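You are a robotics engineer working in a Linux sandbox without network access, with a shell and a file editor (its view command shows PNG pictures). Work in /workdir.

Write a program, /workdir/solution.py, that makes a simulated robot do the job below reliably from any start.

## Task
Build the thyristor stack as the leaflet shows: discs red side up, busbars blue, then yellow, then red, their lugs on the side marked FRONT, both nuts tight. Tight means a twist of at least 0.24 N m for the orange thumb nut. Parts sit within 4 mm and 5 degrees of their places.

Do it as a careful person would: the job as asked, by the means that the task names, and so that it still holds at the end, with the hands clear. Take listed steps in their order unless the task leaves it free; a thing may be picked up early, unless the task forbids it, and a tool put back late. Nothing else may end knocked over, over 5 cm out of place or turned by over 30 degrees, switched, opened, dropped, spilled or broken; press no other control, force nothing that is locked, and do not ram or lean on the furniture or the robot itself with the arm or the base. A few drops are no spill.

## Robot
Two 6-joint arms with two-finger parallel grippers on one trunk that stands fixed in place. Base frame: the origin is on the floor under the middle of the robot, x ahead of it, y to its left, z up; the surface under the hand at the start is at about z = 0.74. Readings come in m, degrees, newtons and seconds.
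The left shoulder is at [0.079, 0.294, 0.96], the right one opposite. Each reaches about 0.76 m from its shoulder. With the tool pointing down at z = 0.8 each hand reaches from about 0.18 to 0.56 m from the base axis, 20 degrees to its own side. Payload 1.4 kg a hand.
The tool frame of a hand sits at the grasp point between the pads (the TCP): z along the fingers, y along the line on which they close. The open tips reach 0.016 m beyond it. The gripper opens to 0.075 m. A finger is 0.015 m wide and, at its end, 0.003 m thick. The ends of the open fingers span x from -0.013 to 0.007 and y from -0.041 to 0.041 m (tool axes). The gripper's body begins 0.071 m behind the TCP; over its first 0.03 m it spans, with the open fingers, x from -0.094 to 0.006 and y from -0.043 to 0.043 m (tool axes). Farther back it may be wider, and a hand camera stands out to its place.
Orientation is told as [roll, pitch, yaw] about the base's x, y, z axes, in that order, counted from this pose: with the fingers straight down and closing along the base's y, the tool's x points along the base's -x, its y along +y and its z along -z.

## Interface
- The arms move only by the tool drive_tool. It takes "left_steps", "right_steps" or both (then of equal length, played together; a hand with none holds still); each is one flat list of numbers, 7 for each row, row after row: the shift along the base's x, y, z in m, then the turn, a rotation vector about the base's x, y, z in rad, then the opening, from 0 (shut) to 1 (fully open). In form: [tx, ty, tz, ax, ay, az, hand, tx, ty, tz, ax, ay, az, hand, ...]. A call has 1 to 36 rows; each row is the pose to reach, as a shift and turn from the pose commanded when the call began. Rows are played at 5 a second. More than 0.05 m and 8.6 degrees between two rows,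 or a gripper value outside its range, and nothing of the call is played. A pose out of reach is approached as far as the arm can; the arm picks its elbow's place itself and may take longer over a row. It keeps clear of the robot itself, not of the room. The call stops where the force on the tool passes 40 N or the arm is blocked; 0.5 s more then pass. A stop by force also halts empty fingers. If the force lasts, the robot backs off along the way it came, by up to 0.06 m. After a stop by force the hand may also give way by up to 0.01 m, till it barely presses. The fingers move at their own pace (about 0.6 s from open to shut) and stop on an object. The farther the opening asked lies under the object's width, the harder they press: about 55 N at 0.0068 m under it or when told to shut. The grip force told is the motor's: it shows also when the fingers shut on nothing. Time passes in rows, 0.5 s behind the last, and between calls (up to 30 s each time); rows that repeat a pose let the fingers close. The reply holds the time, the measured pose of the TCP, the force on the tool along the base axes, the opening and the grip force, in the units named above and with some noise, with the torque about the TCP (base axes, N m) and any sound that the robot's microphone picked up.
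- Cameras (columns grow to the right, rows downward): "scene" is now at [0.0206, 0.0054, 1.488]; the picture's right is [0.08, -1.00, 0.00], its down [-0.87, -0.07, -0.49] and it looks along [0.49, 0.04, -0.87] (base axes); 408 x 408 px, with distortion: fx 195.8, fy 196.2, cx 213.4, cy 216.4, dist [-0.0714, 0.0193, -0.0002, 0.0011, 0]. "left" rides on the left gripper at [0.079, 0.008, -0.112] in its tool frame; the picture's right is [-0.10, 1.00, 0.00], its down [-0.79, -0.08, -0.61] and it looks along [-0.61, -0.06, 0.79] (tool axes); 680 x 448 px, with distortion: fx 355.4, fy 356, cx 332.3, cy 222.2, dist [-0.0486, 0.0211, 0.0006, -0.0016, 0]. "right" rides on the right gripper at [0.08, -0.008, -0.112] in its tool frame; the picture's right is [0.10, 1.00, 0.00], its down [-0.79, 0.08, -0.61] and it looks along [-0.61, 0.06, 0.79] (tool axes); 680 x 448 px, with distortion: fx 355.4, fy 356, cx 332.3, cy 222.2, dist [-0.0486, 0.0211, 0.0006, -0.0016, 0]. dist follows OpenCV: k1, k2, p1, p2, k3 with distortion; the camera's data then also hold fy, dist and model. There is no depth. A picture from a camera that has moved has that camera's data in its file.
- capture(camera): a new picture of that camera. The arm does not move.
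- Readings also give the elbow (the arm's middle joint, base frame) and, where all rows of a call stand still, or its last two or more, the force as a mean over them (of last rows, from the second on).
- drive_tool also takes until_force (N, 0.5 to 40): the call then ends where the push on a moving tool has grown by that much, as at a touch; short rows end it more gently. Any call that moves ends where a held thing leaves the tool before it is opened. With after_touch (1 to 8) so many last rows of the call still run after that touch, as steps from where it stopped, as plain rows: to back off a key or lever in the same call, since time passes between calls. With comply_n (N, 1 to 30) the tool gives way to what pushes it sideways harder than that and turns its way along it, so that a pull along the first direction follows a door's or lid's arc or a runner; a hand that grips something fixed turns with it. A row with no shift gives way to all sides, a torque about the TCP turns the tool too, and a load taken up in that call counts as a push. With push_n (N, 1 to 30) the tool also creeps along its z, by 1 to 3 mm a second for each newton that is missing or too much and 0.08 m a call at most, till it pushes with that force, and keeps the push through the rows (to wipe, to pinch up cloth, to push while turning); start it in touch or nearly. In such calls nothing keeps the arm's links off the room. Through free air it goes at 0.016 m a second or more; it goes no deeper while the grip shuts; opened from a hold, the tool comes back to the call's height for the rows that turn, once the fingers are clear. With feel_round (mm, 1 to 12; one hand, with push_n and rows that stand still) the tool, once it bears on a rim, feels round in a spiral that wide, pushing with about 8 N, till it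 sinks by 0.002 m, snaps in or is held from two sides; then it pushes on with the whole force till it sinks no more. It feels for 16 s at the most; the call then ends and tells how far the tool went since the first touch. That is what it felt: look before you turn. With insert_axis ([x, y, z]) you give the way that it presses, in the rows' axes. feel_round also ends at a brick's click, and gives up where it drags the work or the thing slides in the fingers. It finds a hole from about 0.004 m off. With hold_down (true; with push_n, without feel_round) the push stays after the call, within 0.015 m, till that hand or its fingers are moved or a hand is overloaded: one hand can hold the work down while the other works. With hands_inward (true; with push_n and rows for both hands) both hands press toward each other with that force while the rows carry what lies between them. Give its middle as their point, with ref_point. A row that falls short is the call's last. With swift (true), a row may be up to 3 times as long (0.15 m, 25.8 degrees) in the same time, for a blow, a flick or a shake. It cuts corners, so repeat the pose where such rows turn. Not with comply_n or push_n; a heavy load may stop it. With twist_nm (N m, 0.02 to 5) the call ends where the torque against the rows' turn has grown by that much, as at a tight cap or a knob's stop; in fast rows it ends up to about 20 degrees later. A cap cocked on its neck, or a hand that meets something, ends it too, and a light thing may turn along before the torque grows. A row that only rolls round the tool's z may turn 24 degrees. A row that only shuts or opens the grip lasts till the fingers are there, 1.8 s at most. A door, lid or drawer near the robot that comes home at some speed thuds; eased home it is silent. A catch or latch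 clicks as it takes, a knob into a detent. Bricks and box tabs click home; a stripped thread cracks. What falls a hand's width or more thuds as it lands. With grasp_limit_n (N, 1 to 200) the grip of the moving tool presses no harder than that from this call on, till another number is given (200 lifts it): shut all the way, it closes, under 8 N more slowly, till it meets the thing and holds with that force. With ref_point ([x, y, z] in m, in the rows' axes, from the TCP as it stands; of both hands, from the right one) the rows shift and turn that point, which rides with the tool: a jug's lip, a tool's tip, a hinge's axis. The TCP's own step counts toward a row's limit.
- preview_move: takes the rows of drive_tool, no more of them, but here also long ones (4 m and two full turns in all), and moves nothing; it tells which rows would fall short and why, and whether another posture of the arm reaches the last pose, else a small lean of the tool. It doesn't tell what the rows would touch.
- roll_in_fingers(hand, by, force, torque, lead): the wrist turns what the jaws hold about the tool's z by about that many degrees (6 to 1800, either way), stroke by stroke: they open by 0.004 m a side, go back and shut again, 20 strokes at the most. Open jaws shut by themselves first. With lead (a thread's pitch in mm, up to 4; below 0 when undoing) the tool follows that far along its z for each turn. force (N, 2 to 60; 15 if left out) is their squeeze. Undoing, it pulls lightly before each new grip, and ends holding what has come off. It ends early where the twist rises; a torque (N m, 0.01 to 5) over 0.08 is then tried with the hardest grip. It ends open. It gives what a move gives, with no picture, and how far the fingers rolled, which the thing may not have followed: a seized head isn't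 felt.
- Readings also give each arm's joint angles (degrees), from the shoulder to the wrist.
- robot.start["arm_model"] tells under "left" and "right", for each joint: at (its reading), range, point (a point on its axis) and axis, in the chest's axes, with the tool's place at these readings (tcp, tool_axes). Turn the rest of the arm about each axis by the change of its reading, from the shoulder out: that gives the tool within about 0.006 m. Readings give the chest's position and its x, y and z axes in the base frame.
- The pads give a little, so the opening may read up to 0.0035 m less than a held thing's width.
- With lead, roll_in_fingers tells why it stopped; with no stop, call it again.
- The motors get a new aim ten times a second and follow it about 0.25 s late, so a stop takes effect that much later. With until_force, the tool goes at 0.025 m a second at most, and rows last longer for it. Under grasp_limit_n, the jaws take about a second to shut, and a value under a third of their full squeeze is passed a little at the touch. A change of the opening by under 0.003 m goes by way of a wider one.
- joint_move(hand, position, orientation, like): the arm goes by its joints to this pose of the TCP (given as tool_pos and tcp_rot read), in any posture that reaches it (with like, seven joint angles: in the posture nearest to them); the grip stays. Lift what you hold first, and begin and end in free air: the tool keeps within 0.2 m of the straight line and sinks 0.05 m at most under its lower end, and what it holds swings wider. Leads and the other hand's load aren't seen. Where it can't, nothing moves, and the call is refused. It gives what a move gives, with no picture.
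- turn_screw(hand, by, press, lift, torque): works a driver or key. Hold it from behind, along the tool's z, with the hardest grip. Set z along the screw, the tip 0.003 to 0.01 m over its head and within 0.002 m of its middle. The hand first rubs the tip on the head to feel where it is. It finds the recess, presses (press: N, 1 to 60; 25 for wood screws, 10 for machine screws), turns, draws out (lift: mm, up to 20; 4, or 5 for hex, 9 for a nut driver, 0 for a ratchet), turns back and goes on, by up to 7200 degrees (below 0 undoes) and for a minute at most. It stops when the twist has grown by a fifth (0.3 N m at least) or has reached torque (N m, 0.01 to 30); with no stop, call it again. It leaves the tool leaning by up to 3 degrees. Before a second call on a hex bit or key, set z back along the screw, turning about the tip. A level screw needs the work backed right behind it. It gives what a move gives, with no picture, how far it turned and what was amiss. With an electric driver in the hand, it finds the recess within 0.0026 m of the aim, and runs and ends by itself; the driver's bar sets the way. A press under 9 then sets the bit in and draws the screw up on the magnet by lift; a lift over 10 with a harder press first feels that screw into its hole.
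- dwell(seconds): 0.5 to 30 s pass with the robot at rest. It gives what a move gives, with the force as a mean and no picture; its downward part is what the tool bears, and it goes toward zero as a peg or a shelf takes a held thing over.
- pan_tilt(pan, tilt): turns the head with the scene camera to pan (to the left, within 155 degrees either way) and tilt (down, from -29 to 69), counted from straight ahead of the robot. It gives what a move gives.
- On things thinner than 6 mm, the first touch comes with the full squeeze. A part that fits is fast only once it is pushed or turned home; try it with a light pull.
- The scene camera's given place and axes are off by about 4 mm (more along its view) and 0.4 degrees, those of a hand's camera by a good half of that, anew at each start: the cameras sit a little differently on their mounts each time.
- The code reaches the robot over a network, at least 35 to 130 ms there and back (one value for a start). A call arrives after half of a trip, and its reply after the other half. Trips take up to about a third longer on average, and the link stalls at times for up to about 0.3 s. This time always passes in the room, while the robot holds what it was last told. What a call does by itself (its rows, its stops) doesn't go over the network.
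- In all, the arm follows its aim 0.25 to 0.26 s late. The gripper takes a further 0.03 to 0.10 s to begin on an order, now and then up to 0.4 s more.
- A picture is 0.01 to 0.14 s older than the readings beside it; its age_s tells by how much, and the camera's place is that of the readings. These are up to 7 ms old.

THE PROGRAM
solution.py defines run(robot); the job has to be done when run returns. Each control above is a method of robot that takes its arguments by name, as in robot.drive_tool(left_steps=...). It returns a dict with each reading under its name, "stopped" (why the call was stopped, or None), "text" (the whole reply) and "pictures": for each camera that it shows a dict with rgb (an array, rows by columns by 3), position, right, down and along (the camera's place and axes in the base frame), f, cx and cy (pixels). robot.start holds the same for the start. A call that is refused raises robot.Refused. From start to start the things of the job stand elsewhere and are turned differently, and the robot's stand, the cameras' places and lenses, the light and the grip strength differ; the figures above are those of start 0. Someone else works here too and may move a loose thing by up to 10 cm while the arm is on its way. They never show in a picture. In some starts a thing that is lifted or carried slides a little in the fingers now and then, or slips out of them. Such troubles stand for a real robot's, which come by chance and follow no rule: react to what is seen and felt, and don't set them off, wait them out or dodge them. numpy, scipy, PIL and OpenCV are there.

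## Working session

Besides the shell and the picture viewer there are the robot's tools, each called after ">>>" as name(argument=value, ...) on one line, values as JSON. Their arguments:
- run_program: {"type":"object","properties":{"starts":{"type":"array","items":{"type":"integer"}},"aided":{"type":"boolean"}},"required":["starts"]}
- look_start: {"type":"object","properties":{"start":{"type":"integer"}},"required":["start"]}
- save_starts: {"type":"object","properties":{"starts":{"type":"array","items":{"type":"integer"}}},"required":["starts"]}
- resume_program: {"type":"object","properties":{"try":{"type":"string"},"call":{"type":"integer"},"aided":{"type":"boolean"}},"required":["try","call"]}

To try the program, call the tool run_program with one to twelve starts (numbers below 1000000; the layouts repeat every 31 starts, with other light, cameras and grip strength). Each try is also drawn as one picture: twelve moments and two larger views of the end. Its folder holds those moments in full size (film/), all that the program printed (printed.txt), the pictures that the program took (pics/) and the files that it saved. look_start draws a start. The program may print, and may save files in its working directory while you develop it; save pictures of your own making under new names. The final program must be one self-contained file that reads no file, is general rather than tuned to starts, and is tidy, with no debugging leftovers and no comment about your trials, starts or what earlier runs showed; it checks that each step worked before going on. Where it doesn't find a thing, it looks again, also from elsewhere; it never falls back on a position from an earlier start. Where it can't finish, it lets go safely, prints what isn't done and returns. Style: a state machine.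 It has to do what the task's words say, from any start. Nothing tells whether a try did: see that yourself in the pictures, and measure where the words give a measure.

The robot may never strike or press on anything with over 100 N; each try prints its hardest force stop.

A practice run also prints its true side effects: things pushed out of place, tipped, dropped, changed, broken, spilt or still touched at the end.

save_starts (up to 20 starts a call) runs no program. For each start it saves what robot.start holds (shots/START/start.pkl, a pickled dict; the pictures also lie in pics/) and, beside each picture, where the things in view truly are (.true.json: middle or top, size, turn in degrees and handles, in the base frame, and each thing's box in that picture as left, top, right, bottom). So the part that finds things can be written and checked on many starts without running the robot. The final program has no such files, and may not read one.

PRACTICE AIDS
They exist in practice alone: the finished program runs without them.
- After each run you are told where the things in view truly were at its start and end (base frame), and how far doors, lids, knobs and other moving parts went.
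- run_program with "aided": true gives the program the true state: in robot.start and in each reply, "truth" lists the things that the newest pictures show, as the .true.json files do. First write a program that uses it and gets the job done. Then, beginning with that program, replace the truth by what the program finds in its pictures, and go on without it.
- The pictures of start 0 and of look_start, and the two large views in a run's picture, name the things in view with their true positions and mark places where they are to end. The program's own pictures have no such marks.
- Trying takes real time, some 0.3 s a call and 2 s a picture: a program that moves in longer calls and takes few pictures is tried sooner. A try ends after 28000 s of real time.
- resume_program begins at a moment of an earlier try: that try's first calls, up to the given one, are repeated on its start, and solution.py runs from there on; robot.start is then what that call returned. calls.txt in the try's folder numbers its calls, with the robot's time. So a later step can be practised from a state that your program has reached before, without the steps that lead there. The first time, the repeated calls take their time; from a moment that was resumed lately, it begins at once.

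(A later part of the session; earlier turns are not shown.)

```bash
cd /workdir; cat src/d_*.py
```

```text
# ---------------------------------------------------------------- pictures

def camera_pose(picture):
    u, _, vt = np.linalg.svd(np.c_[picture['right'], picture['down'], picture['along']])
    T = shift(*picture['position'])
    T[:3, :3] = u @ vt
    return T


def sample(image, uv):
    flat = uv.reshape(-1, uv.shape[-2], 2).astype(np.float32)
    values = np.concatenate([cv2.remap(image, part, None, cv2.INTER_LINEAR, borderMode=cv2.BORDER_REPLICATE)
                             for part in np.array_split(flat, len(flat) // 30000 + 1)])
    return values.reshape(uv.shape[:-1] + image.shape[2:])


class Picture:
    def __init__(self, data):
        self.rgb = np.asarray(data['rgb'], np.float32)
        self.size = np.array(self.rgb.shape[1::-1])
        self.focal = np.array([data['f'], data.get('fy', data['f'])])
        self.centre = np.array([data['cx'], data['cy']])
        self.lens = np.array(data.get('dist', np.zeros(5)), float)
        self.smooth = cv2.GaussianBlur(self.rgb, (0, 0), 0.7)
        level = np.median(self.smooth, (0, 1)) + 15
        image = self.smooth * (90 / np.sqrt(level * level.mean())).astype(np.float32)
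        self.gx, self.gy = cv2.Scharr(image, -1, 1, 0) / 32, cv2.Scharr(image, -1, 0, 1) / 32
        xx, yy, xy = (cv2.GaussianBlur((a * b).sum(2), (0, 0), 1.5)
                      for a, b in ((self.gx, self.gx), (self.gy, self.gy), (self.gx, self.gy)))
        self.grain = np.dstack([xx - yy, 2 * xy]) / (xx + yy + 6)[..., None]

    def project(self, points):
        """Pixels of points that are given in the camera's axes."""
        depth = np.maximum(points[..., 2], 1e-3)
        x, y = points[..., 0] / depth, points[..., 1] / depth
        r = np.minimum(x * x + y * y, 2.5)
        k1, k2, p1, p2 = self.lens[:4]
        g = 1 + k1 * r + k2 * r * r
        return np.stack([x * g + 2 * p1 * x * y + p2 * (r + 2 * x * x),
                         y * g + p1 * (r + 2 * y * y) + 2 * p2 * x * y], -1) * self.focal + self.centre

    def onto(self, eye, pixels, height):
        """Where the rays of some pixels come down to a height; far off where they never do."""
        rays = np.c_[(pixels - self.centre) / self.focal, np.ones(len(pixels))]
        for _ in range(4):
            rays[:, :2] += (pixels - self.project(rays)) / self.focal
        rays = rays @ eye[:3, :3].T
        return eye[:3, 3] + rays * ((height - eye[2, 3]) / np.minimum(rays[:, 2], -1e-3))[:, None]

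    @cached_property
    def labels(self):
        """The colour of each pixel. The mat is the common tint that is greener than another common one."""
        logs = np.log(self.smooth + 4)
        tints = np.dstack([logs[..., 0] - logs[..., 1], logs[..., 2] - logs[..., 1], logs.mean(2)]).reshape(-1, 3)
        counts, bins, _ = np.histogram2d(*tints[::5, :2].T, 200, [[-2, 2]] * 2)
        counts = ndimage.gaussian_filter(counts, 1.5)
        peak = np.unravel_index((counts * np.roll(counts, (-15, -4), (0, 1))).argmax(), counts.shape)
        mat = tints[norm(tints[:, :2] - bins[list(peak)] - 0.01) < 0.08]
        tints = (tints - np.r_[np.median(mat[:, :2], 0), np.percentile(mat[:, 2], 60)]) * [1, 1, 0.2]
        shades = np.vstack([np.linspace(*ends, 3) for ends in COLOURS.values()]) * [1, 1, 0.2]
        return (((shades ** 2).sum(1) - 2 * tints @ shades.T).argmin(1) // 3).reshape(self.rgb.shape[:2])

    def labels_without(self, hulls):
        """The colours, blacked out over some hulls that are given in the camera's axes."""
        labels = self.labels.astype(np.uint8)
        for hull in hulls:
            if (hull[:, 2] > 0.02).all():
                cv2.fillConvexPoly(labels, cv2.convexHull(self.project(hull).round().astype(np.int32)), BLACK)
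        return labels

    def likeness(self, shape, T, labels):
        """How well the colours fit a shape at each of the poses T. Black may hide anything."""
        points, colours = carry(T, shape.spots[:, :3]), shape.spots[:, 6]
        facing = (shape.spots[:, 3:6] @ T[:, :3, :3].swapaxes(1, 2) * points).sum(2) < -0.15 * norm(points)
        u, v = np.clip(self.project(points).round().astype(int) + 1, 0, self.size + 1).transpose(2, 0, 1)
        seen = np.pad(labels, 1, constant_values=BLACK)[v, u]
        match = ((seen == colours) + 0.45 * (seen == BLACK)) * facing
        kinds = colours[:, None] == np.unique(colours)
        weights = np.sqrt(facing @ kinds.astype(float)) + 1e-6
        return (match @ kinds / weights).sum(1) / weights.sum(1)

    def candidates(self, shape, rest, eye, labels, allowed):
        """The likeness and the pose of the best few places for a thing that rests on the bench."""
        random, count = np.random.default_rng(0), 2500
        base = box_corners(shape.corners.min(0), shape.corners.max(0))[::2]
        spots = shape.spots[shape.spots[:, 3:6] @ rest[2, :3] > 0.2]
        pixels = np.argwhere(labels[::2, ::2] == spots[0, 6])[:, ::-1] * 2
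        pixels = pixels[allowed(self.onto(eye, pixels, TABLE + shape.height / 4))]
        if len(pixels) < 6:
            return []
        T = turn(2, random.uniform(-np.pi, np.pi, count)) @ shift(z=TABLE) @ rest
        marks = carry(T, random.choice(spots[spots[:, 6] == spots[0, 6]], (count, 1))[..., :3])[:, 0]
        T[:, :3, 3] += self.onto(eye, random.choice(pixels, count), marks[:, 2]) - marks
        for scale, keep in ((1.5, 24), (1, 16), (0.5, 8), (0.25, 6), (0, 3)):
            scores = self.likeness(shape, inv(eye) @ T, labels) - ~allowed(carry(T, base)).all(1)
            marks, best = carry(T, HOLES * (shape.symmetry > 0)), []
            while len(best) < keep and scores.max() > -1:
                best.append((scores.max(), T[scores.argmax()]))
                scores[norm(marks - marks[scores.argmax()]).mean(1) < 10 * MM] = -1
            steps = random.normal(size=(600, 6)) * spread(5 + 40 * shape.radius, 0, 0, 8) * scale
            steps[:len(best)] = 0
            T = stepped(np.array([pose for _, pose in best])[np.arange(600) % len(best)], steps)
        return best

    def shows(self, points, blockers):
        uv = self.project(points)
        ok = (uv > 3).all(1) & (uv < self.size - 4).all(1) & (points[:, 2] > 0.03)
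        ok[ok] = ~hidden(np.zeros(3), points[ok], blockers)
        return ok

    def across(self, points, along, dark):
        """Pixels of edge points, the normals of the edges there, and which way is darker."""
        uv = self.project(points)
        tangent = self.project(points + 1e-4 * along) - uv
        normal = tangent[..., ::-1] * [-1, 1] / (norm(tangent)[..., None] + 1e-12)
        return uv, normal, np.sign(((self.project(points + 1e-4 * dark) - uv) * normal).sum(-1))

    def edge_offsets(self, uv, normal, darker, span):
        """How far along each normal the likeliest edge lies, and whether there is one."""
        steps = np.arange(-span, span + 0.01, 0.5)
        line = uv[:, None] + steps[:, None] * normal[:, None]
        gx, gy = sample(self.gx, line), sample(self.gy, line)
        nx, ny = normal[:, 0, None, None], normal[:, 1, None, None]
        slope = gx * nx + gy * ny
        strength = norm(slope)
        peak = np.zeros(strength.shape, bool)
        peak[:, 1:-1] = (strength[:, 1:-1] >= strength[:, :-2]) & (strength[:, 1:-1] > strength[:, 2:])
        peak &= (norm(gy * nx - gx * ny) < 0.6 * strength) & (strength > 2) & (darker[:, None] * slope.sum(2) <= 0)
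        score = peak * np.sqrt(np.minimum(strength, 14)) * np.exp(-(steps / span) ** 2)
        rows, best = np.arange(len(uv)), score.argmax(1)
        found, best = score[rows, best] > 0, np.clip(best, 1, len(steps) - 2)
        a, b, c = (strength[rows, best + k] for k in (-1, 0, 1))
        return found * (steps[best] + 0.25 * (a - c) / np.minimum(a - 2 * b + c, -1e-6)), found

    def facing_edges(self, shape, T, blockers):
        edges = shape.outline(inv(T)[:3, 3])
        return edges[self.shows(carry(T, edges[:, :3]), np.concatenate([blockers, moved_solids(T, shape.solids)]))]

    def sweep(self, shape, T, doubt, blockers, keep=4):
        """The poses near T whose edges best follow the grain of the picture."""
        edges = self.facing_edges(shape, T, blockers)
        if len(edges) < 8:
            return [T]
        edges, random = edges[::len(edges) // 60 + 1], np.random.default_rng(0)
        values, axes = np.linalg.eigh(doubt)
        best = np.zeros((1, 6))
        for scale, count in ((1.1, 2000), (0.3, 800), (0.15, 400)):
            x = best[np.arange(count) % len(best)]
            x[len(best):] += scale * (random.normal(size=(count - len(best), 6)) * np.sqrt(abs(values))) @ axes.T
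            poses = T @ nudge(x)
            uv = self.project(carry(poses, edges[:, :3]))
            t = self.project(carry(poses, edges[:, :3] + 1e-4 * edges[:, 3:6])) - uv
            twice = np.stack([t[..., 1] ** 2 - t[..., 0] ** 2, -2 * t[..., 0] * t[..., 1]], -1)
            score = (sample(self.grain, uv) * twice / (norm(twice)[..., None] + 1e-12)).sum(2).mean(1)
            chosen = []
            while len(chosen) < 12 and score.max() > -1:
                chosen.append(score.argmax())
                score[norm(uv[:, ::6] - uv[chosen[-1], ::6]).mean(1) < 3] = -1
            best = x[chosen]
        return list(T @ nudge(best[:keep]))


class Fit:
    """A shape laid onto the edges of a picture, starting from a guess."""

    def __init__(self, picture, shape, expected, doubt, blockers, guess=None, spans=(5, 4, 3, 2.5, 2)):
        self.share, self.count, self.surprise, self.T = 0.0, 0, np.inf, expected
        prior = np.linalg.inv(doubt + np.diag(spread(0.1, 0.1, 0.1, 0.1) ** 2))
        x = np.zeros(6) if guess is None else step_between(np.eye(4), inv(expected) @ guess)
        for round_, span in enumerate(spans):
            T = expected @ nudge(x)
            if round_ % 2 == 0:
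                edges = picture.facing_edges(shape, T, blockers)
            if len(edges) < 8:
                return
            points, R = carry(T, edges[:, :3]), T[:3, :3]
            uv, normal, darker = picture.across(points, edges[:, 3:6] @ R.T, edges[:, 6:] @ R.T)
            offset, found = picture.edge_offsets(uv, normal, darker, span)
            slope = ((picture.project(points + 1e-5 * R.T[:, None]) - uv) * normal).sum(2).T / 1e-5
            J, dx = np.c_[slope, np.cross(edges[:, :3], slope)], np.zeros(6)
            for scale in (0.6, 0.45, 0.35, 0.35):
                w = found / (1 + ((offset - J @ dx) / (scale * span)) ** 2) ** 2 / 0.6 ** 2
                self.weight = (J.T * w) @ J
                self.pull = self.weight @ x + (J.T * w) @ offset
                dx = np.linalg.solve(self.weight + prior, self.pull) - x
            x = x + dx
        self.matched = found & (abs(offset - J @ dx) < 1)
        self.T, self.edges, self.surprise = expected @ nudge(x), edges, x @ prior @ x
        self.share, self.count = self.matched.mean(), len(edges)


def best_fit(picture, shape, expected, doubt, blockers, guess=None):
    """Fit from the expected pose; sweep for better beginnings when that is not clearly right."""
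    fits = [Fit(picture, shape, expected, doubt, blockers, guess)]
    blur = np.sqrt(np.trace(doubt[:3, :3])) * picture.focal[0] / norm(expected[:3, 3])
    if blur > 5 or (blur > 2.5 and fits[0].share < 0.7):
        starts = picture.sweep(shape, expected if guess is None else guess, doubt, blockers)
        fits += [Fit(picture, shape, expected, doubt, blockers, start) for start in starts]
    return max(fits, key=lambda fit: fit.share * np.sqrt(fit.count) - 0.02 * min(fit.surprise, 100))


class Fingers:
    """The outline of the open fingers, as their own camera sees it."""

    solids = np.zeros((0, FACES, 4))

    def __init__(self, opening):
        rows = []
        for a, b, count in zip(FINGER_OUTLINE, FINGER_OUTLINE[1:], (8, 10, 2, 5, 12)):
            inward = np.array([-0.004, 0.003, -0.008]) - (a + b) / 2
            for t in np.arange(1, count + 1) / (count + 1):
                rows.append(np.r_[a + t * (b - a) + opening / 2 * EY, (b - a) / norm(b - a), inward / norm(inward)])
        self.rows = np.vstack([rows, np.array(rows) * np.tile([1, -1, 1], 3)])

    def outline(self, eye):
        return self.rows
```

```bash
cd /workdir; cat src/e_*.py src/f_*.py src/g_*.py
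```

```text
# ---------------------------------------------------------------- keeping clear of things

FAR, NOWHERE = 20 * MM, -9.0
TRUNK = np.eye(4), np.array([-0.3, -0.5, 0]), np.array([0.165, 0.5, 0.95])
HAND_BALLS = np.array([[0, 25, -5, 27], [0, -25, -5, 27], [-25, 25, -42, 40], [-25, -25, -42, 40], [-45, 0, -85, 68],
                       [-44, 0, -140, 38], [-44, 0, -180, 38], [87, 0, -122, 30], [35, 0, -125, 25]]) * MM
WRIST_BALLS = np.array([[74, 0, 0, 40], [74, 0, 45, 42], [74, 0, 78, 42], [25, 0, 38, 42]]) * MM
ARM_RADII = np.r_[WRIST_BALLS[:, 3], np.array([45, 45, 48, 50, 55]) * MM]
BALL_RADII = np.r_[HAND_BALLS[:, 3], ARM_RADII]


class Thing(Frame):
    """A shape at an uncertain place. One that is lost lies far below the spot where it was last known."""

    def __init__(self, belief, shape):
        super().__init__(belief, shift(0.45, 0, NOWHERE) @ turn(2, -np.pi / 2), np.zeros(6))
        self.shape, self.slack = shape, None

    def lost(self):
        return self.world()[2, 3] < 0

    def middle(self):
        return carry(self.world(), self.shape.middle[None])[0]

    def free(self, sigma):
        """Errors of a pose, less the turn that a round thing does not show."""
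        return np.diag(sigma * [1, 1, 1, 1, 1, self.shape.symmetry > 0])


def balls(frames):
    """Middles of the balls that cover a hand, its wrist and its forearm."""
    elbow, wrist = frames[..., 2:3, :3, 3], frames[..., 3:4, :3, 3]
    forearm = wrist + np.linspace(0, 1, 5)[:, None] * (elbow - wrist)
    return np.concatenate([carry(frames[..., 6, :, :], HAND_BALLS[:, :3]),
                           carry(frames[..., 3, :, :], WRIST_BALLS[:, :3]), forearm], -2)


def nearest(distance, T, things):
    """How near a body at each of the poses T comes to the things, up to FAR."""
    least = np.full(len(T), FAR)
    if things and len(T):
        clumps = np.concatenate([carry(thing.world(), thing.shape.clumps) for thing in things])
        V = inv(T)
        pose, clump = np.nonzero(distance(carry(V, clumps.mean(1))) < FAR + CLUMP)
        np.minimum.at(least, pose, distance(carry(V[pose], clumps[clump])).min(1, initial=FAR))
    return least


class Room:
    """The things, the mat that they lie on, and what stands round it."""

    def __init__(self, belief, shapes, shoulders):
        self.belief, self.shoulders = belief, shoulders
        self.things = [Thing(belief, shape) for shape in shapes]
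        self.mat, self.leaflet = Thing(belief, None), Thing(belief, leaflet_shape())
        self.patches = self.unseen = np.zeros(0)

    def others(self, *left_out):
        return [thing for thing in self.things if thing not in left_out and not thing.lost()]

    def lost(self):
        return [thing for thing in self.things if thing.lost() and thing.parent is None]

    def lose(self, thing):
        self.belief.put(thing, shift(z=NOWHERE) @ thing.world(), np.zeros(6))
        self.search_anew()

    def search_anew(self):
        """Every patch of the bench near the arms is to be seen twice more."""
        half = self.mat.shape.corners.max(0) - 25 * MM
        points = carry(self.mat.T, np.stack(grid(*[spaced(-end, end, 0.05) for end in half[:2]], [0]), 1))
        card = moved_solids(self.leaflet.T, self.leaflet.shape.solids)
        self.patches = points[self.within_reach(points, 0.8) & ~hidden(self.shoulders.mean(0), points + 0.01 * EZ, card)]
        self.unseen = np.full(len(self.patches), 2)

    def within_reach(self, points, reach):
        return norm(points[..., None, :2] - self.shoulders[:, :2]).min(-1) < reach

    def inside(self, points):
        """How far points lie within the edges of the bench."""
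        return (self.mat.shape.corners.max(0) - abs(carry(inv(self.mat.T), points)))[..., :2].min(-1)

    def over_bench(self, points):
        """Distance of points from the bench top."""
        half = self.mat.shape.corners.max(0)[:2] + 8 * MM
        return box_distance(carry(inv(self.mat.T), points), np.r_[-half, -0.1], np.r_[half, 0])

    def holds_up(self, shape, T):
        """Whether a thing at the poses T lies well within the edges of the bench."""
        return self.inside(carry(T, shape.corners)).min(1) > 15 * MM

    def from_walls(self, points):
        slabs = [(thing.T @ T, low, high) for thing in (self.mat, self.leaflet) for T, low, high in thing.shape.slabs]
        return np.min([box_distance(carry(inv(T), points), low, high) for T, low, high in slabs + [TRUNK]], 0)

    def gap(self, arm, q, opening, things, tips=0.0):
        """Clearance of an arm in the postures q. Its fingertips may come nearer by tips."""
        frames = arm.hand.frames(q)
        T, links = frames[:, 6], balls(frames)[:, len(HAND_BALLS):]
        fingers, body = (carry(T, points) for points in arm.gripper.corners(opening))
        gaps = [nearest(lambda points: arm.gripper.distance(points, opening, tips), T, things),
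                self.over_bench(fingers).min(1) + 2 * tips, self.over_bench(body).min(1),
                self.from_walls(np.concatenate([fingers, body], 1)).min(1),
                (self.from_walls(links) - ARM_RADII).min(1)]
        for thing in things:
            if thing.shape.radius > 0.1:
                points = carry(thing.world(), thing.shape.clumps[::3, 0])
                gaps.append((norm(links[:, :, None] - points) - ARM_RADII[:, None]).min((1, 2)))
        return np.min(gaps, 0)

    def gap_of(self, shape, T, things):
        """Clearance of a thing at the poses T from other things and the walls."""
        return np.minimum(nearest(shape.field, T, things), self.from_walls(carry(T, shape.corners)).min(1))


def apart(own, other):
    """Clearance between the balls of one arm in many postures and those of the other in some."""
    gaps = norm(own[:, None, :, None] - other[None, :, None]) - BALL_RADII[:, None] - BALL_RADII
    return gaps.min((1, 2, 3))
# ---------------------------------------------------------------- driving an arm

ROW_SHIFT, ROW_TURN, MOST_ROWS = 35 * MM, 6.5 * DEG, 36


def length(A, B):
    """The rows that it takes from A to B at full pace."""
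    step = step_between(A, B)
    return np.maximum(norm(step[..., :3]) / ROW_SHIFT, norm(step[..., 3:]) / ROW_TURN)


def eased(A, B, pace):
    count = int(length(A, B) / pace) + 1
    return stepped(A, np.r_[np.arange(count) + 0.5, count][:, None] / count * step_between(A, B))


class Arm:
    """Commands are the wanted joint readings, plus a learnt trim, plus what friction and the load take away."""

    STIFFNESS = np.array([80, 80, 80, 10, 10, 10])
    FRICTION = np.array([0.1, 0.33, 0.3, 0.22, 0.18, 0.16]) * DEG

    def __init__(self, robot, belief, side):
        self.robot, self.side, self.sign = robot, side, 1 if side == 'left' else -1
        self.gripper = Gripper(self.sign)
        self.hand = Hand(belief, shift(*np.add(robot.start['chest position'], [0.06, 0.3 * self.sign, 0])))
        self.take(robot.start)
        self.mounts = [inv(self.reading) @ camera_pose(robot.start['pictures'][side])]
        self.eye = Frame(belief, self.mounts[0], spread(1.5, 3.5, 0.2, 0.2), self.hand)
        self.command, self.aim, self.trim, self.lead = self.reading, self.hand.q, np.zeros(6), np.zeros(6)
        self.asked, self.force, self.load_point = self.opening, np.zeros(3), np.zeros((1, 3))
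        self.held = self.partner = self.home = None
        self.picture, self.gripped = Picture(robot.start['pictures'][side]), 0.0

    def take(self, reply):
        self.reading = shift(*reply[self.side + '_tool_pos'])
        self.reading[:3, :3] = Rotation.from_euler('xyz', reply[self.side + '_tcp_rot'], degrees=True).as_matrix()
        self.reading = self.reading @ DOWN
        self.opening = reply[self.side + '_opening']
        self.hand.read(self.reading)

    def take_picture(self):
        data = self.robot.capture(camera=self.side)['pictures'][self.side]
        self.mounts.append(inv(self.reading) @ camera_pose(data))
        mount = stepped(self.mounts[0], np.median(step_between(self.mounts[0], np.array(self.mounts)), 0))
        self.hand.read(camera_pose(data) @ inv(mount))
        self.picture = Picture(data)
        return self.picture

    def dropped(self):
        return self.held and self.opening < self.gripped - min(8 * MM, 0.7 * self.gripped + 0.3 * MM)

    def aimed(self):
        return self.hand.frames(self.aim)[6]

    def balls(self):
        return balls(self.hand.frames(self.hand.q))[None]

    def give(self, q, force):
        """How far each joint must be driven past its place to exert a force at the load point."""
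        frames = chain(q)
        places, axes = joint_lines(frames)
        levers = np.cross(axes, carry(frames[..., 6, :, :], self.load_point) - places)
        return (levers * force[..., None, :]).sum(-1) / self.STIFFNESS

    def lead_on(self, change):
        self.lead = np.clip(self.lead + 1.5 * change, -self.FRICTION, self.FRICTION)
        return self.lead

    def play(self, joints, opening=None, force=None, **options):
        """Play joint readings as rows, while what the tool exerts goes over to a force. Tells of a stop."""
        change = 0 * self.force if force is None else force - self.force
        ramp = min(max(3, norm(change) / 0.8), len(joints))
        forces = self.force + np.minimum(np.arange(1, len(joints) + 1) / ramp, 1)[:, None] * change
        openings = np.broadcast_to(self.asked if opening is None else opening, len(joints))
        leads = [self.lead_on(change) for change in np.diff(np.vstack([self.aim, joints]), axis=0)]
        poses = self.hand.place @ chain(joints + self.trim + leads + self.give(joints, forces))[:, 6]
        for part in np.array_split(np.arange(len(poses)), (len(poses) - 1) // MOST_ROWS + 1):
            rows = np.c_[step_between(self.command, poses[part]), np.clip(openings[part] / FULL_OPENING, 0, 1)]
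            try:
                reply = self.robot.drive_tool(**{self.side + '_steps': rows.ravel().tolist()}, **options)
            except self.robot.Refused as refusal:
                raise Trouble(f'a move was refused ({refusal})')
            last = part[-1]
            self.command, self.aim, self.asked, self.force = poses[last], joints[last], openings[last], forces[last]
            self.take(reply)
            self.partner.take(reply)
            if reply['stopped']:
                self.command, self.aim = self.reading, self.hand.q
                self.trim, self.lead = -self.give(self.aim, self.force), np.zeros(6)
            if self.dropped():
                raise Trouble(f'the {self.held.shape.name} slipped out')
            if reply['stopped']:
                return reply['stopped']
            if any(key.startswith(self.side + ' hand out of reach') for key in reply):
                self.aim = self.hand.q
                self.command = self.hand.place @ chain(self.aim + self.trim + self.give(self.aim, self.force))[6]
                raise Trouble(f'the {self.side} arm was held back')

    def follow(self, way, pace=1.0, **options):
        """Go through poses in straight lines."""
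        poses = np.concatenate([eased(A, B, pace) for A, B in zip([self.aimed(), *way], way)])
        joints, ok = self.hand.joints(poses, 0.5 * DEG, 6 * DEG)
        if not ok[-1]:
            raise Trouble(f'the {self.side} arm does not reach that far')
        stop = self.play(joints, **options)
        if stop:
            raise Trouble(f'the {self.side} arm was stopped ({stop})')

    def correction(self, point):
        """The small change of the joints that does most to bring a point of the tool to where it is aimed."""
        frames = chain(self.aim)
        places, axes = joint_lines(frames)
        J = np.vstack([np.cross(axes, carry(frames[6], point[None]) - places).T, 50 * MM * axes.T])
        return np.linalg.solve(J.T @ J + (20 * MM) ** 2 * np.eye(6), J.T @ J @ (self.aim - self.hand.q))

    def settle(self, T, tolerance, points=PAD, tries=5):
        """Trim the commands, in free air, until some points of the tool are where T has them."""
        if length(self.aimed(), T) > 0.15:
            self.follow([T], 0.3)
        q = self.hand.joints(T)[0]
        for _ in range(tries):
            miss = carry(self.hand.world(), points) - carry(T, points)
            if norm(miss * [1, 1, 0.6]).max() < tolerance:
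                break
            change = self.correction(points.mean(0))
            self.lead_on(0.5 * change)
            self.trim = np.clip(self.trim + 0.6 * change, -5 * DEG, 5 * DEG)
            self.play(q[None])
        return norm(carry(self.hand.world(), points) - carry(T, points)).max()

    def fingers(self, opening, **options):
        self.play(self.aim[None], opening, **options)

    def exert(self, force):
        self.play(np.tile(self.aim, (int(norm(force - self.force) / 0.8) + 3, 1)), force=force)
# ---------------------------------------------------------------- finding things and keeping track of them

SIGHTING, ROUGH_SIGHTING = spread(0.2, 0.2, 0.2, 0.2), spread(2, 2, 0.6, 0.6)
CREEP, PUSH = spread(0.04, 0.03, 0.02, 0.03), spread(6, 2, 2, 5)


def convincing(fit, share=0.52, count=12):
    return fit.count >= count and fit.share > share and fit.surprise < 30


def rectangle(points):
    """The pose and the half sizes of the least rectangle round nearly all of some points on the bench."""
    turns = turn(2, np.arange(0, 90, 0.5) * DEG)
    low, high = np.percentile(carry(inv(turns), points), [0.2, 99.8], axis=1)
    best = (high - low)[:, :2].prod(1).argmin()
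    return turns[best] @ shift(*(low + high)[best] / 2), (high - low)[best, :2] / 2


class Eyes:
    def __init__(self, belief, room):
        self.belief, self.room, self.moved = belief, room, False

    def calibrate(self, arm, picture):
        """Learn how a camera sits on its hand from the open fingers."""
        fit = best_fit(picture, Fingers(arm.opening), inv(arm.eye.T), self.belief.doubt(arm.hand, arm.eye),
                       Fingers.solids)
        if convincing(fit):
            self.belief.learn(arm.hand, arm.eye, fit.weight, fit.pull, spread(0.15, 0.15, 0.1, 0.1))

    def find_mat(self, data):
        """Measure the mat in a picture of the head camera. Tells whether it is there."""
        picture, room = Picture(data), self.room
        patches = ndimage.label(ndimage.binary_opening(picture.labels == MAT, np.ones((2, 2))))[0]
        pixels = np.argwhere((patches > 0) & (np.bincount(patches.ravel())[patches] > 60))[:, ::-1]
        points = picture.onto(camera_pose(data), pixels, TABLE)
        points = points[room.within_reach(points, 1.3)]
        if len(points) > 800:
            T, half = rectangle(points)
            room.mat.shape = mat_shape(half, carry(inv(T), room.shoulders))
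            self.belief.put(room.mat, T, spread(10, 0, 0, 1.5))
        return len(points) > 800

    def find_leaflet(self, data):
        picture, room = Picture(data), self.room
        found = picture.candidates(room.leaflet.shape, np.eye(4), camera_pose(data), picture.labels,
                                   lambda points: (room.inside(points) > -0.02) & room.within_reach(points, 1.05))
        if found and found[0][0] > 0.7:
            self.belief.put(room.leaflet, found[0][1], spread(12, 0, 0, 2.5))
        return not room.leaflet.lost()

    def blockers(self, arm, things):
        """The solids that may hide something from an arm's camera, in its axes."""
        hands = [moved_solids(each.hand.world(), each.gripper.solids(each.opening, each is arm))
                 for each in (arm, arm.partner)]
        solids = np.concatenate(hands + [moved_solids(thing.world(), thing.shape.solids) for thing in things])
        return moved_solids(inv(arm.eye.world()), solids)

    def fit(self, arm, thing, slack=np.zeros((6, 1)), pinned=False):
        """Lay a thing onto the newest picture. If pinned, its place in the picture is known nearly."""
        T = inv(arm.eye.world()) @ thing.world()
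        doubt = self.belief.doubt(thing, arm.eye) + slack @ slack.T
        if pinned:
            sight = inv(T)[:3, 3] / norm(T[:3, 3])
            known = np.diag([0, 0, 0, 0, 0, (5 * DEG) ** -2])
            known[:3, :3] = (np.eye(3) - np.outer(sight, sight)) / (4 * MM) ** 2
            doubt = np.linalg.solve(np.eye(6) + doubt @ known, doubt)
        return best_fit(arm.picture, thing.shape, T, doubt, self.blockers(arm, self.room.others(thing)))

    def accept(self, arm, thing, fit):
        self.belief.learn(thing, arm.eye, fit.weight, fit.pull, SIGHTING)

    def colours(self, arm, thing):
        """The colours that show where a thing should be, and those that it has there."""
        T, spots = inv(arm.eye.world()) @ thing.world(), thing.shape.spots
        points = carry(T, spots[:, :3])
        shown = ((spots[:, 3:6] @ T[:3, :3].T * points).sum(1) < -0.25 * norm(points)) & (spots[:, 6] != MAT)
        shown[shown] = arm.picture.shows(points[shown], self.blockers(arm, self.room.others(thing)))
        u, v = arm.picture.project(points[shown]).round().astype(int).T
        return arm.picture.labels[v, u], spots[shown, 6]

    def gone(self, arm, thing):
        """Whether the bare mat shows where a thing should lie."""
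        found = self.colours(arm, thing)[0] if thing.parent is None else []
        return len(found) >= 8 and (found == MAT).mean() > 0.65

    def find(self, arm, thing):
        """Look for a thing all over the newest picture, first by its colours and then by its edges."""
        room, eye, shape, before = self.room, arm.eye.world(), thing.shape, thing.T
        others = [other for other in room.others(thing) + [room.leaflet] if other.parent is not thing]
        labels = arm.picture.labels_without([carry(inv(eye) @ other.world(), hull)
                                             for other in others for hull in other.shape.hulls])

        def allowed(points):
            return (room.inside(points) > -0.03) & (norm(points - eye[:3, 3]) < 0.65)

        for rest, sigma in shape.rests:
            for likeness, T in arm.picture.candidates(shape, rest, eye, labels, allowed):
                if likeness > 0.68:
                    thing.T = T @ shape.twins[np.trace(inv(before) @ T @ shape.twins, 0, 1, 2).argmax()]
                    fit = self.fit(arm, thing, thing.free(sigma), pinned=True)
                    if convincing(fit, 0.6, 30):
                        self.belief.put(thing, thing.T, thing.free(sigma))
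                        self.accept(arm, thing, fit)
                        self.moved = True
                        return True
        thing.T = before
        return False

    def look_closer(self, arm, thing):
        """Seek a thing that was not seen at first: in its place, near it, and anywhere."""
        first, gone = self.fit(arm, thing), self.gone(arm, thing)
        if convincing(first) and not gone:
            self.accept(arm, thing, first)
            return True
        slack = thing.free(PUSH) if thing.slack is None else thing.slack
        fit = self.fit(arm, thing, slack)
        if convincing(fit, 0.68, 25) and not gone:
            self.belief.loosen(thing, slack)
            self.accept(arm, thing, fit)
            return True
        if thing.parent is None and (gone or first.share < 0.5 and first.count >= 30) and self.find(arm, thing):
            return True
        if gone:
            self.room.lose(thing)
        return False

    def look(self, arm):
        """Take a picture and refine the belief. Gives the things that were seen."""
        picture, room = arm.take_picture(), self.room
        V = inv(arm.eye.world())
        shown = [thing for thing in room.others()
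                 if picture.shows(carry(V @ thing.world(), thing.shape.corners), Fingers.solids).any()]
        shown.sort(key=lambda thing: np.trace(self.belief.doubt(thing, arm.eye)) / thing.shape.radius)
        seen, doubtful = [], []
        for thing in shown:
            self.belief.loosen(thing, CREEP if thing.slack is None else 0.08 * thing.slack)
            fit = self.fit(arm, thing)
            if convincing(fit) and not self.gone(arm, thing):
                self.accept(arm, thing, fit)
                seen.append(thing)
            elif fit.count >= 20:
                doubtful.append(thing)
        if seen or len(doubtful) < 2 or self.sure_of(arm):
            seen += [thing for thing in doubtful if self.look_closer(arm, thing)]
            seen += [thing for thing in room.lost() if self.find(arm, thing)]
        return seen

    def sure_of(self, arm):
        return np.trace(self.belief.doubt(arm.eye, self.room.things[0])[:3, :3]) < (6 * MM) ** 2

    def look_round(self, arm):
        """Look, and also check the edges of the mat and the leaflet, and tick off the patches that show."""
        room = self.room
        if self.look(arm):
            for thing in (room.mat, room.leaflet):
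                fit = None if thing.lost() else self.fit(arm, thing)
                if fit and convincing(fit, 0.6):
                    self.belief.learn(thing, arm.eye, fit.weight, fit.pull, ROUGH_SIGHTING)
        points = carry(inv(arm.eye.world()), room.patches + 0.025 * EZ)
        room.unseen -= arm.picture.shows(points, self.blockers(arm, room.others())) & (norm(points) < 0.55)

    def lettered(self, arm, points):
        """Whether there is print on some points of a face; None if they do not show."""
        points = carry(inv(arm.eye.world()), points)
        shown = arm.picture.shows(points, self.blockers(arm, self.room.others()))
        if shown.mean() > 0.5:
            dark, light = np.percentile(sample(arm.picture.smooth, arm.picture.project(points[shown])[None])[0, :, 0],
                                        [15, 85])
            return light + 4 > 1.2 * (dark + 4)
```

```bash
cd /workdir; cat src/h_*.py
```

```text
# ---------------------------------------------------------------- planning

CLEAR, TIPS, HOVER = 15 * MM, 6 * MM, 30 * MM
TO_TAKE, TO_LEAVE = 15 * MM, 7 * MM
Hold = namedtuple('Hold', 'cost arm grip place')
Move = namedtuple('Move', 'cost thing arm grip width goal final hold')
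Haul = namedtuple('Haul', 'cost thing arm twin tool way')
TRAIL, NOTCH = 68 * MM, 7 * DEG


def move_between(cost, thing, take, place, final):
    """Take a thing by a hold, and put it at a place: in the stack (final), or on the bench."""
    twin, (grip, width, _) = inv(thing.world()) @ take.place, thing.shape.grips[take.grip]
    return Move(cost, thing, take.arm, twin @ grip, width, place @ inv(twin), final, take)


def trailed(T, way):
    """Where a thing comes to lie when it is pulled a way along the bench by its hole at +x."""
    bearing = np.arctan2(way[..., 1], way[..., 0])
    swing = 2 * np.arctan(np.tan(wrap(yaw_of(T) - bearing) / 2) * np.exp(-norm(way) / TRAIL))
    return shift(*(carry(T, HOLES)[1] + way).T) @ turn(2, bearing + swing) @ shift(-ROD_X)


def cheapest(moves):
    return min(filter(None, moves), key=lambda move: move.cost, default=None)


def crowding(gap):
    """The cost of a clearance."""
    return np.where(gap > 3 * MM, 25 * MM / np.maximum(gap, MM) - 25 * MM / FAR, np.inf)


def strain(q):
    """The cost of a posture that is stretched or twisted."""
    return np.exp(-q[:, 2] / (22 * DEG)) * 2 + abs(q[:, 4:]).sum(1) * 0.3


def opened(width, extra):
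    return min(width + extra, FULL_OPENING)


class Planner:
    def __init__(self, room, arms):
        self.room, self.arms, self.random, self.whim = room, arms, np.random.default_rng(1), 0.0

    def gaps(self, arm, T, opening=None):
        """Clearance of an arm and its load at the tool poses T; below zero out of reach."""
        q, ok = arm.hand.joints(T, 2 * DEG, 11 * DEG)
        out, things = np.full(len(T), -1.0), self.room.others(arm.held)
        if ok.any():
            opening = arm.opening if opening is None else opening
            gaps = [self.room.gap(arm, q[ok], opening, things), apart(balls(arm.hand.frames(q[ok])), arm.partner.balls())]
            if arm.held:
                load = T[ok] @ arm.held.T
                gaps += [self.room.gap_of(arm.held.shape, load, things),
                         self.room.over_bench(carry(load, arm.held.shape.corners)).min(1),
                         (norm(carry(load, arm.held.shape.corners)[:, :, None] - arm.partner.balls())
                          - BALL_RADII).min((1, 2))]
            out[ok] = np.min(gaps, 0)
        return out

    def route(self, arm, goal, opening):
        """Via poses that lead to a goal through free air: a roadmap whose edges are checked as needed."""
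        ends = np.array([arm.aimed(), goal])
        end_gaps = self.gaps(arm, ends, opening)

        def free(A, B, clear):
            T = between(A, B, int(2.5 * length(A, B)) + 2)
            need = np.minimum(clear, np.min([gap - 2 * MM + 0.4 * clear * length(end, T)
                                             for gap, end in zip(np.maximum(end_gaps, -5 * MM), ends)], 0))
            return (self.gaps(arm, T, opening) >= need).all()

        if free(*ends, CLEAR):
            return [goal]
        for count, scatter, clear in ((120, 0.05, CLEAR), (400, 0.1, CLEAR), (400, 0.12, CLEAR / 2)):
            t = np.clip(self.random.uniform(-0.4, 1.4, (count, 1)), 0, 1)
            vias = arm.hand.frames(arm.aim + t * (arm.hand.joints(goal)[0] - arm.aim))[:, 6]
            inward = arm.hand.place[:3, 3] + 0.2 * EZ - vias[:, :3, 3]
            vias[:, :3, 3] += (self.random.normal(size=(count, 3)) * scatter * self.random.random((count, 1))
                               + inward * self.random.uniform(0, 0.4, (count, 1))
                               + EZ * self.random.uniform(0, 0.15, (count, 1)))
            nodes = np.concatenate([ends, vias[self.gaps(arm, vias, opening) > clear + 3 * MM][:150]])
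            i, j = grid(np.arange(len(nodes)), np.arange(len(nodes)))
            cost, checked = (length(nodes[i], nodes[j]) + 1.5).reshape(len(nodes), -1), set()
            for _ in range(250):
                total, before = dijkstra(cost, indices=1, return_predecessors=True)
                if np.isinf(total[0]):
                    break
                path = [0]
                while path[-1] != 1:
                    path.append(before[path[-1]])
                for a, b in zip(path, path[1:]):
                    if (a, b) not in checked and not free(nodes[a], nodes[b], clear):
                        cost[a, b] = cost[b, a] = np.inf
                        break
                    checked.add((a, b))
                else:
                    return list(nodes[path[1:]])
        raise Trouble(f'the {arm.side} arm finds no free way')

    def way_out(self, arm, T, opening):
        """The pose that is best drawn back to from T, with the fingers moving in their own plane."""
        back = np.cross(T[:3, 1], EZ)
        angles = np.array([0, 25, 50, 70, 85, -25, -50]) * DEG
        back *= -np.sign(back @ (T[:3, 2] - T[:3, 0])) / norm(back)
        steps = np.outer(np.cos(angles), EZ) + np.outer(np.sin(angles), back)
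        distances = np.arange(1, 16) * 10 * MM
        poses = shift(*(steps[:, None] * distances[:, None]).reshape(-1, 3).T) @ T
        gaps = self.gaps(arm, poses, opening).reshape(len(steps), -1)
        score = gaps[:, :5].mean(1, keepdims=True) + np.minimum.accumulate(gaps, 1) + gaps
        return poses[(score + steps[:, 2:] * MM - 0.03 * distances - (distances < 35 * MM)).argmax()]

    def viewpoint(self, arm, points, things, work=None, above=0.0, facing=EZ):
        """A pose from which an arm's camera sees the points, clear of the partner's work poses."""
        count, uniform, target = 900, self.random.uniform, points.mean(0)
        bearing = np.arctan2(*(target - arm.hand.place[:3, 3])[1::-1])
        T = tool_axes(bearing + uniform(-1.1, 1.1, count), uniform(-10, 62, count) * DEG, uniform(-0.3, 0.3, count))
        rays = np.c_[uniform(-0.6, 0.6, count), uniform(-0.45, 0.1, count), np.ones(count)]
        rays *= (uniform(0.2, 0.44, count) / norm(rays))[:, None]
        T[:, :3, 3] = target - carry(T @ arm.eye.T, rays[:, None])[:, 0]
        if work is not None:
            T[0] = arm.aimed()
        T = T[(T[:, 2, 3] > TABLE + 0.06) & (carry(T, np.vstack(arm.gripper.corners(0.0)))[..., 2].min(1) > TABLE + above)]
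        T = T[self.gaps(arm, T, 0.0) >= FAR]
        blockers = [moved_solids(thing.world(), thing.shape.solids) for thing in things] + [Fingers.solids]
        partner = arm.partner
        if work is not None:
            busy = balls(partner.hand.frames(partner.hand.joints(work)[0]))
            T = T[apart(balls(arm.hand.frames(arm.hand.joints(T)[0])), busy) > 2 * FAR]
        for pose in [partner.hand.world()] if work is None else work[:2]:
            blockers.append(moved_solids(pose, partner.gripper.solids(partner.opening, False)))
        if not len(T):
            raise Trouble(f'the {arm.side} arm finds no place to look from')
        blockers, own = np.concatenate(blockers), moved_solids(inv(arm.eye.T), arm.gripper.solids(0.0, True))
        scores = []
        for pose in T[:120]:
            V = inv(pose @ arm.eye.T)
            shown = arm.picture.shows(carry(V, points), np.concatenate([own, moved_solids(V, blockers)]))
            sight = carry(V, target[None])[0]
            score = shown.mean() - 0.8 * norm(sight) - 0.004 * length(arm.aimed(), pose)
            if work is None:
                score -= 0.4 * (V[:3, :3] @ facing @ sight) / norm(sight)
            else:
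                other = target - (work[0] @ partner.eye.T)[:3, 3]
                score -= 0.3 * abs(V[:3, :3] @ other @ sight) / norm(other) / norm(sight)
            scores.append(score + 0.05 * (length(arm.aimed(), pose) < 0.01))
        return T[np.argmax(scores)]

    def rate(self, arm, shape, places, grips, things, extra, lift):
        """The least cost of holding a thing at each place by each grip, and the twin of the place that has it."""
        tools = np.array([shape.grips[k][0] for k in grips])
        widths = np.array([shape.grips[k][1] for k in grips])
        T = places[:, None, None] @ shape.twins[None, None] @ tools[None, :, None]
        cost, (q, ok) = np.full(T.shape[:3], np.inf), arm.hand.joints(T)
        for width in np.unique(widths):
            index = np.nonzero(ok & (widths == width)[:, None])
            poses, gap = T[index], np.full(len(index[0]), FAR)
            for height in sorted({0, lift / 3, lift}):
                alive = np.nonzero(gap > 3 * MM)[0]
                if len(alive):
                    joints, reached = arm.hand.joints(shift(z=height) @ poses[alive])
                    clearance = self.room.gap(arm, joints, opened(width, extra), things, TIPS)
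                    gap[alive] = np.minimum(gap[alive], clearance * reached)
            cost[index] = crowding(gap) + strain(q[index])
        return cost.min(2), places[:, None] @ shape.twins[cost.argmin(2)]

    def free_spots(self, thing, count):
        """Poses in which a thing could lie on the bench with room round it."""
        room, shape = self.room, thing.shape
        points = self.random.choice(room.patches, 12 * count) + self.random.uniform(-25, 25, (12 * count, 3)) * MM
        spots = shift(*points.T[:2], TABLE) @ turn(2, self.random.uniform(-np.pi, np.pi, len(points)))
        spots = spots[room.holds_up(shape, spots) & room.within_reach(points, 0.68)]
        return spots[room.gap_of(shape, spots, room.others(thing)) > 10 * MM][:count]

    def holds(self, thing, place, extra, lift, things, loosely=False):
        """The ways to hold a thing at a place, the best first. Loosely, it may hang a little askew or high."""
        shape, found = thing.shape, []
        for arm in self.arms:
            places, costs = [place], [0]
            if loosely:
                across = np.cross(place[:3, 3] - arm.hand.place[:3, 3], EZ)
                for tilt, high, cost in ((3, 0.8, 1), (6, 1.6, 2.5), (0, 3, 3), (0, 6, 6)):
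                    places.append(stepped(place, np.r_[high * MM * EZ, tilt * DEG * across / norm(across)]))
                    costs.append(cost)
            cost, twins = self.rate(arm, shape, np.array(places), range(len(shape.grips)), things, extra, lift)
            cost += np.add.outer(costs, [grip[2] + self.whim * self.random.random() for grip in shape.grips])
            found += [Hold(cost[n, k], arm, k, twins[n, k]) for k, n in enumerate(cost.argmin(0)) if cost[n, k] < np.inf]
        return sorted(found, key=lambda hold: hold.cost)

    def takes(self, thing):
        return self.holds(thing, thing.world(), TO_TAKE, HOVER, self.room.others(thing))

    def best_at(self, thing, spots, holds, extra):
        """For each spot, the least cost of going on with one of the holds, that hold, and the spot's twin for it."""
        best = [(np.inf, None, None)] * len(spots)
        for arm in self.arms:
            own = [hold for hold in holds if hold.arm is arm][:6]
            if own and len(spots):
                cost, twins = self.rate(arm, thing.shape, spots, [hold.grip for hold in own],
                                        self.room.others(thing), extra, HOVER)
                cost += [hold.cost for hold in own]
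                best = [min(old, (cost[n, k], own[k], twins[n, k]), key=lambda entry: entry[0])
                        for n, (old, k) in enumerate(zip(best, cost.argmin(1)))]
        return best

    def transfer(self, thing, leaves, patience):
        """The next move toward one of the holds at a thing's seat: straight there, or to a spot for a better grip."""
        shape, takes = thing.shape, self.takes(thing)
        moves = [move_between(take.cost + leave.cost - shape.grips[take.grip][2], thing, take, leave.place, True)
                 for take in takes for leave in leaves if (take.arm, take.grip) == (leave.arm, leave.grip)]
        direct = min([move.cost for move in moves], default=np.inf)
        if takes and leaves and direct > leaves[0].cost + patience + 1:
            spots = self.free_spots(thing, 400 if shape.symmetry else 50)
            onward = np.array([entry[0] for entry in self.best_at(thing, spots, leaves, TO_TAKE)])
            good = np.argsort(onward)[:60 if shape.symmetry else 10]
            for n, (cost, take, place) in zip(good, self.best_at(thing, spots[good], takes, TO_LEAVE)):
                if onward[n] + cost < np.inf:
                    way = norm(place[:3, 3] - thing.world()[:3, 3])
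                    moves.append(move_between(onward[n] + patience + 0.3 * cost + 2 * way, thing, take, place, False))
        return cheapest(moves)

    def put_away(self, thing, points):
        """A move that takes a thing away from some points."""
        spots = self.free_spots(thing, 150 if thing.shape.symmetry else 50)
        spots = spots[norm(spots[:, None, :2, 3] - points[:, :2]).min(1) > thing.shape.radius + 25 * MM]
        moves = [move_between(cost + 10 * norm(place[:3, 3] - thing.world()[:3, 3]), thing, take, place, False)
                 for cost, take, place in self.best_at(thing, spots, self.takes(thing), TO_LEAVE) if take]
        return cheapest(moves)

    def put_back(self, move):
        """A move that sets a held thing down, where one of the hands can take it again."""
        thing, spots = move.thing, self.free_spots(move.thing, 300 if move.thing.shape.symmetry else 50)
        twin = thing.shape.grips[move.hold.grip][0] @ inv(move.grip)
        return cheapest(move._replace(cost=cost + 3 * norm(place[:3, 3] - thing.middle()), goal=place @ twin, final=False)
                        for cost, take, place in self.best_at(thing, spots, [move.hold], TO_TAKE) if cost < np.inf)

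    def stroke(self, arm, nut, place, grip):
        """The longest clockwise run of turns of a nut at a place that a grip can follow, and its cost."""
        away = np.arctan2(*(arm.hand.place[:3, 3] - place[:3, 3])[1::-1])
        turns = turn(2, away + np.pi - yaw_of(place @ grip) - np.arange(0, 2 * np.pi, NOTCH))
        q, ok = arm.hand.joints(place @ turns @ grip, 6 * DEG, 22 * DEG)
        if ok.any():
            ok[ok] = self.room.gap(arm, q[ok], 42 * MM, self.room.others(nut), TIPS) > 7 * MM
        runs = ndimage.label(ok)[0]
        run = np.nonzero(ok & (runs == np.bincount(runs, ok).argmax()))[0]
        if len(run) < 6:
            return turns[:1], np.inf
        run = run[max(len(run) - 15, 0) // 2:][:15]
        return turns[run], 60 / len(run) + 2 * strain(q[run]).mean()

    def wrenches(self, nut, place):
        """The ways to hold a nut on its rod for turning, the best first."""
        found = []
        for arm in self.arms:
            for k, (grip, _, cost) in enumerate(nut.shape.grips):
                turns, effort = self.stroke(arm, nut, place, grip)
                found.append(Hold(cost + effort + self.whim * self.random.random(), arm, k, place @ turns[0]))
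        return sorted([hold for hold in found if hold.cost < np.inf], key=lambda hold: hold.cost)

    def hooks(self, arm, thing, hole):
        """Poses in which the corner of the shut fingertips dips into a hole, with their costs, the best first."""
        count, uniform = 2500, self.random.uniform
        bearing = np.arctan2(*(hole - arm.hand.place[:3, 3])[1::-1])
        roll = uniform(-1, 1, count) * uniform(0, 1.7, count)
        T = tool_axes(bearing + uniform(-0.6, 0.6, count), uniform(25, 72, count) * DEG, roll)
        corners = carry(T, TIP)
        T[:, :3, 3] = hole - 3 * MM * EZ - corners[np.arange(count), corners[..., 2].argmin(1)]
        q, ok = arm.hand.joints(T)
        T, q, roll = T[ok][:400], q[ok][:400], roll[ok][:400]
        if not len(T):
            return []
        cost = crowding(self.room.gap(arm, q, 0.0, self.room.others(thing), TIPS)) + strain(q) + 2 * roll ** 2
        cost[~arm.hand.joints(shift(z=HOVER) @ T)[1]] = np.inf
        return [(cost[n], T[n]) for n in np.argsort(cost)[:3] if cost[n] < np.inf]

    def haul(self, thing):
        """The best way to pull a thing that no grip reaches to where one does."""
        room, shape, found = self.room, thing.shape, []
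        others, bearings = room.others(thing), around(18)
        ways = bearings[:, None] * np.arange(1, 15)[:, None] * 10 * MM
        for twin in shape.twins if shape.symmetry else []:
            T = thing.world() @ twin
            hooks = [(cost, arm, tool) for arm in self.arms
                     for cost, tool in self.hooks(arm, thing, carry(T, HOLES)[1] + shape.height * EZ)]
            if not hooks:
                continue
            spots = trailed(T, ways.reshape(-1, 3))
            gaps = room.gap_of(shape, spots, others).reshape(ways.shape[:2])
            free = room.holds_up(shape, spots).reshape(gaps.shape)
            free &= gaps > min(room.gap_of(shape, T[None], others)[0] - 2 * MM, 5 * MM)
            onward = np.full(gaps.shape, np.inf)
            ends = np.logical_and.accumulate(free, 1) & (np.arange(gaps.shape[1]) % 2 == 1)
            grips = np.argsort([cost for _, _, cost in shape.grips])
            if ends.any():
                places = spots[ends.ravel()]
                onward[ends] = 25 * np.min([norm(places[:, :2, 3] - arm.hand.place[:2, 3]) for arm in self.arms], 0)
                onward[ends] += np.min([np.minimum(self.rate(arm, shape, places, grips[::2], others, TO_TAKE, 0)[0], 8)
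                                        for arm in self.arms], (0, 2))
            for cost, arm, tool in hooks:
                q, ok = arm.hand.joints(shift(*ways[free].T) @ tool)
                gap = np.zeros(free.shape)
                gap[free] = ok * room.gap(arm, q, 0.0, others, TIPS)
                total = cost + onward + 8 * norm(ways) + crowding(np.minimum.accumulate(np.minimum(gap, gaps + 5 * MM), 1))
                best = np.unravel_index(total.argmin(), total.shape)
                if total[best] < np.inf:
                    found.append(Haul(total[best], thing, arm, twin, inv(T) @ tool, ways[best]))
        return cheapest(found)
```

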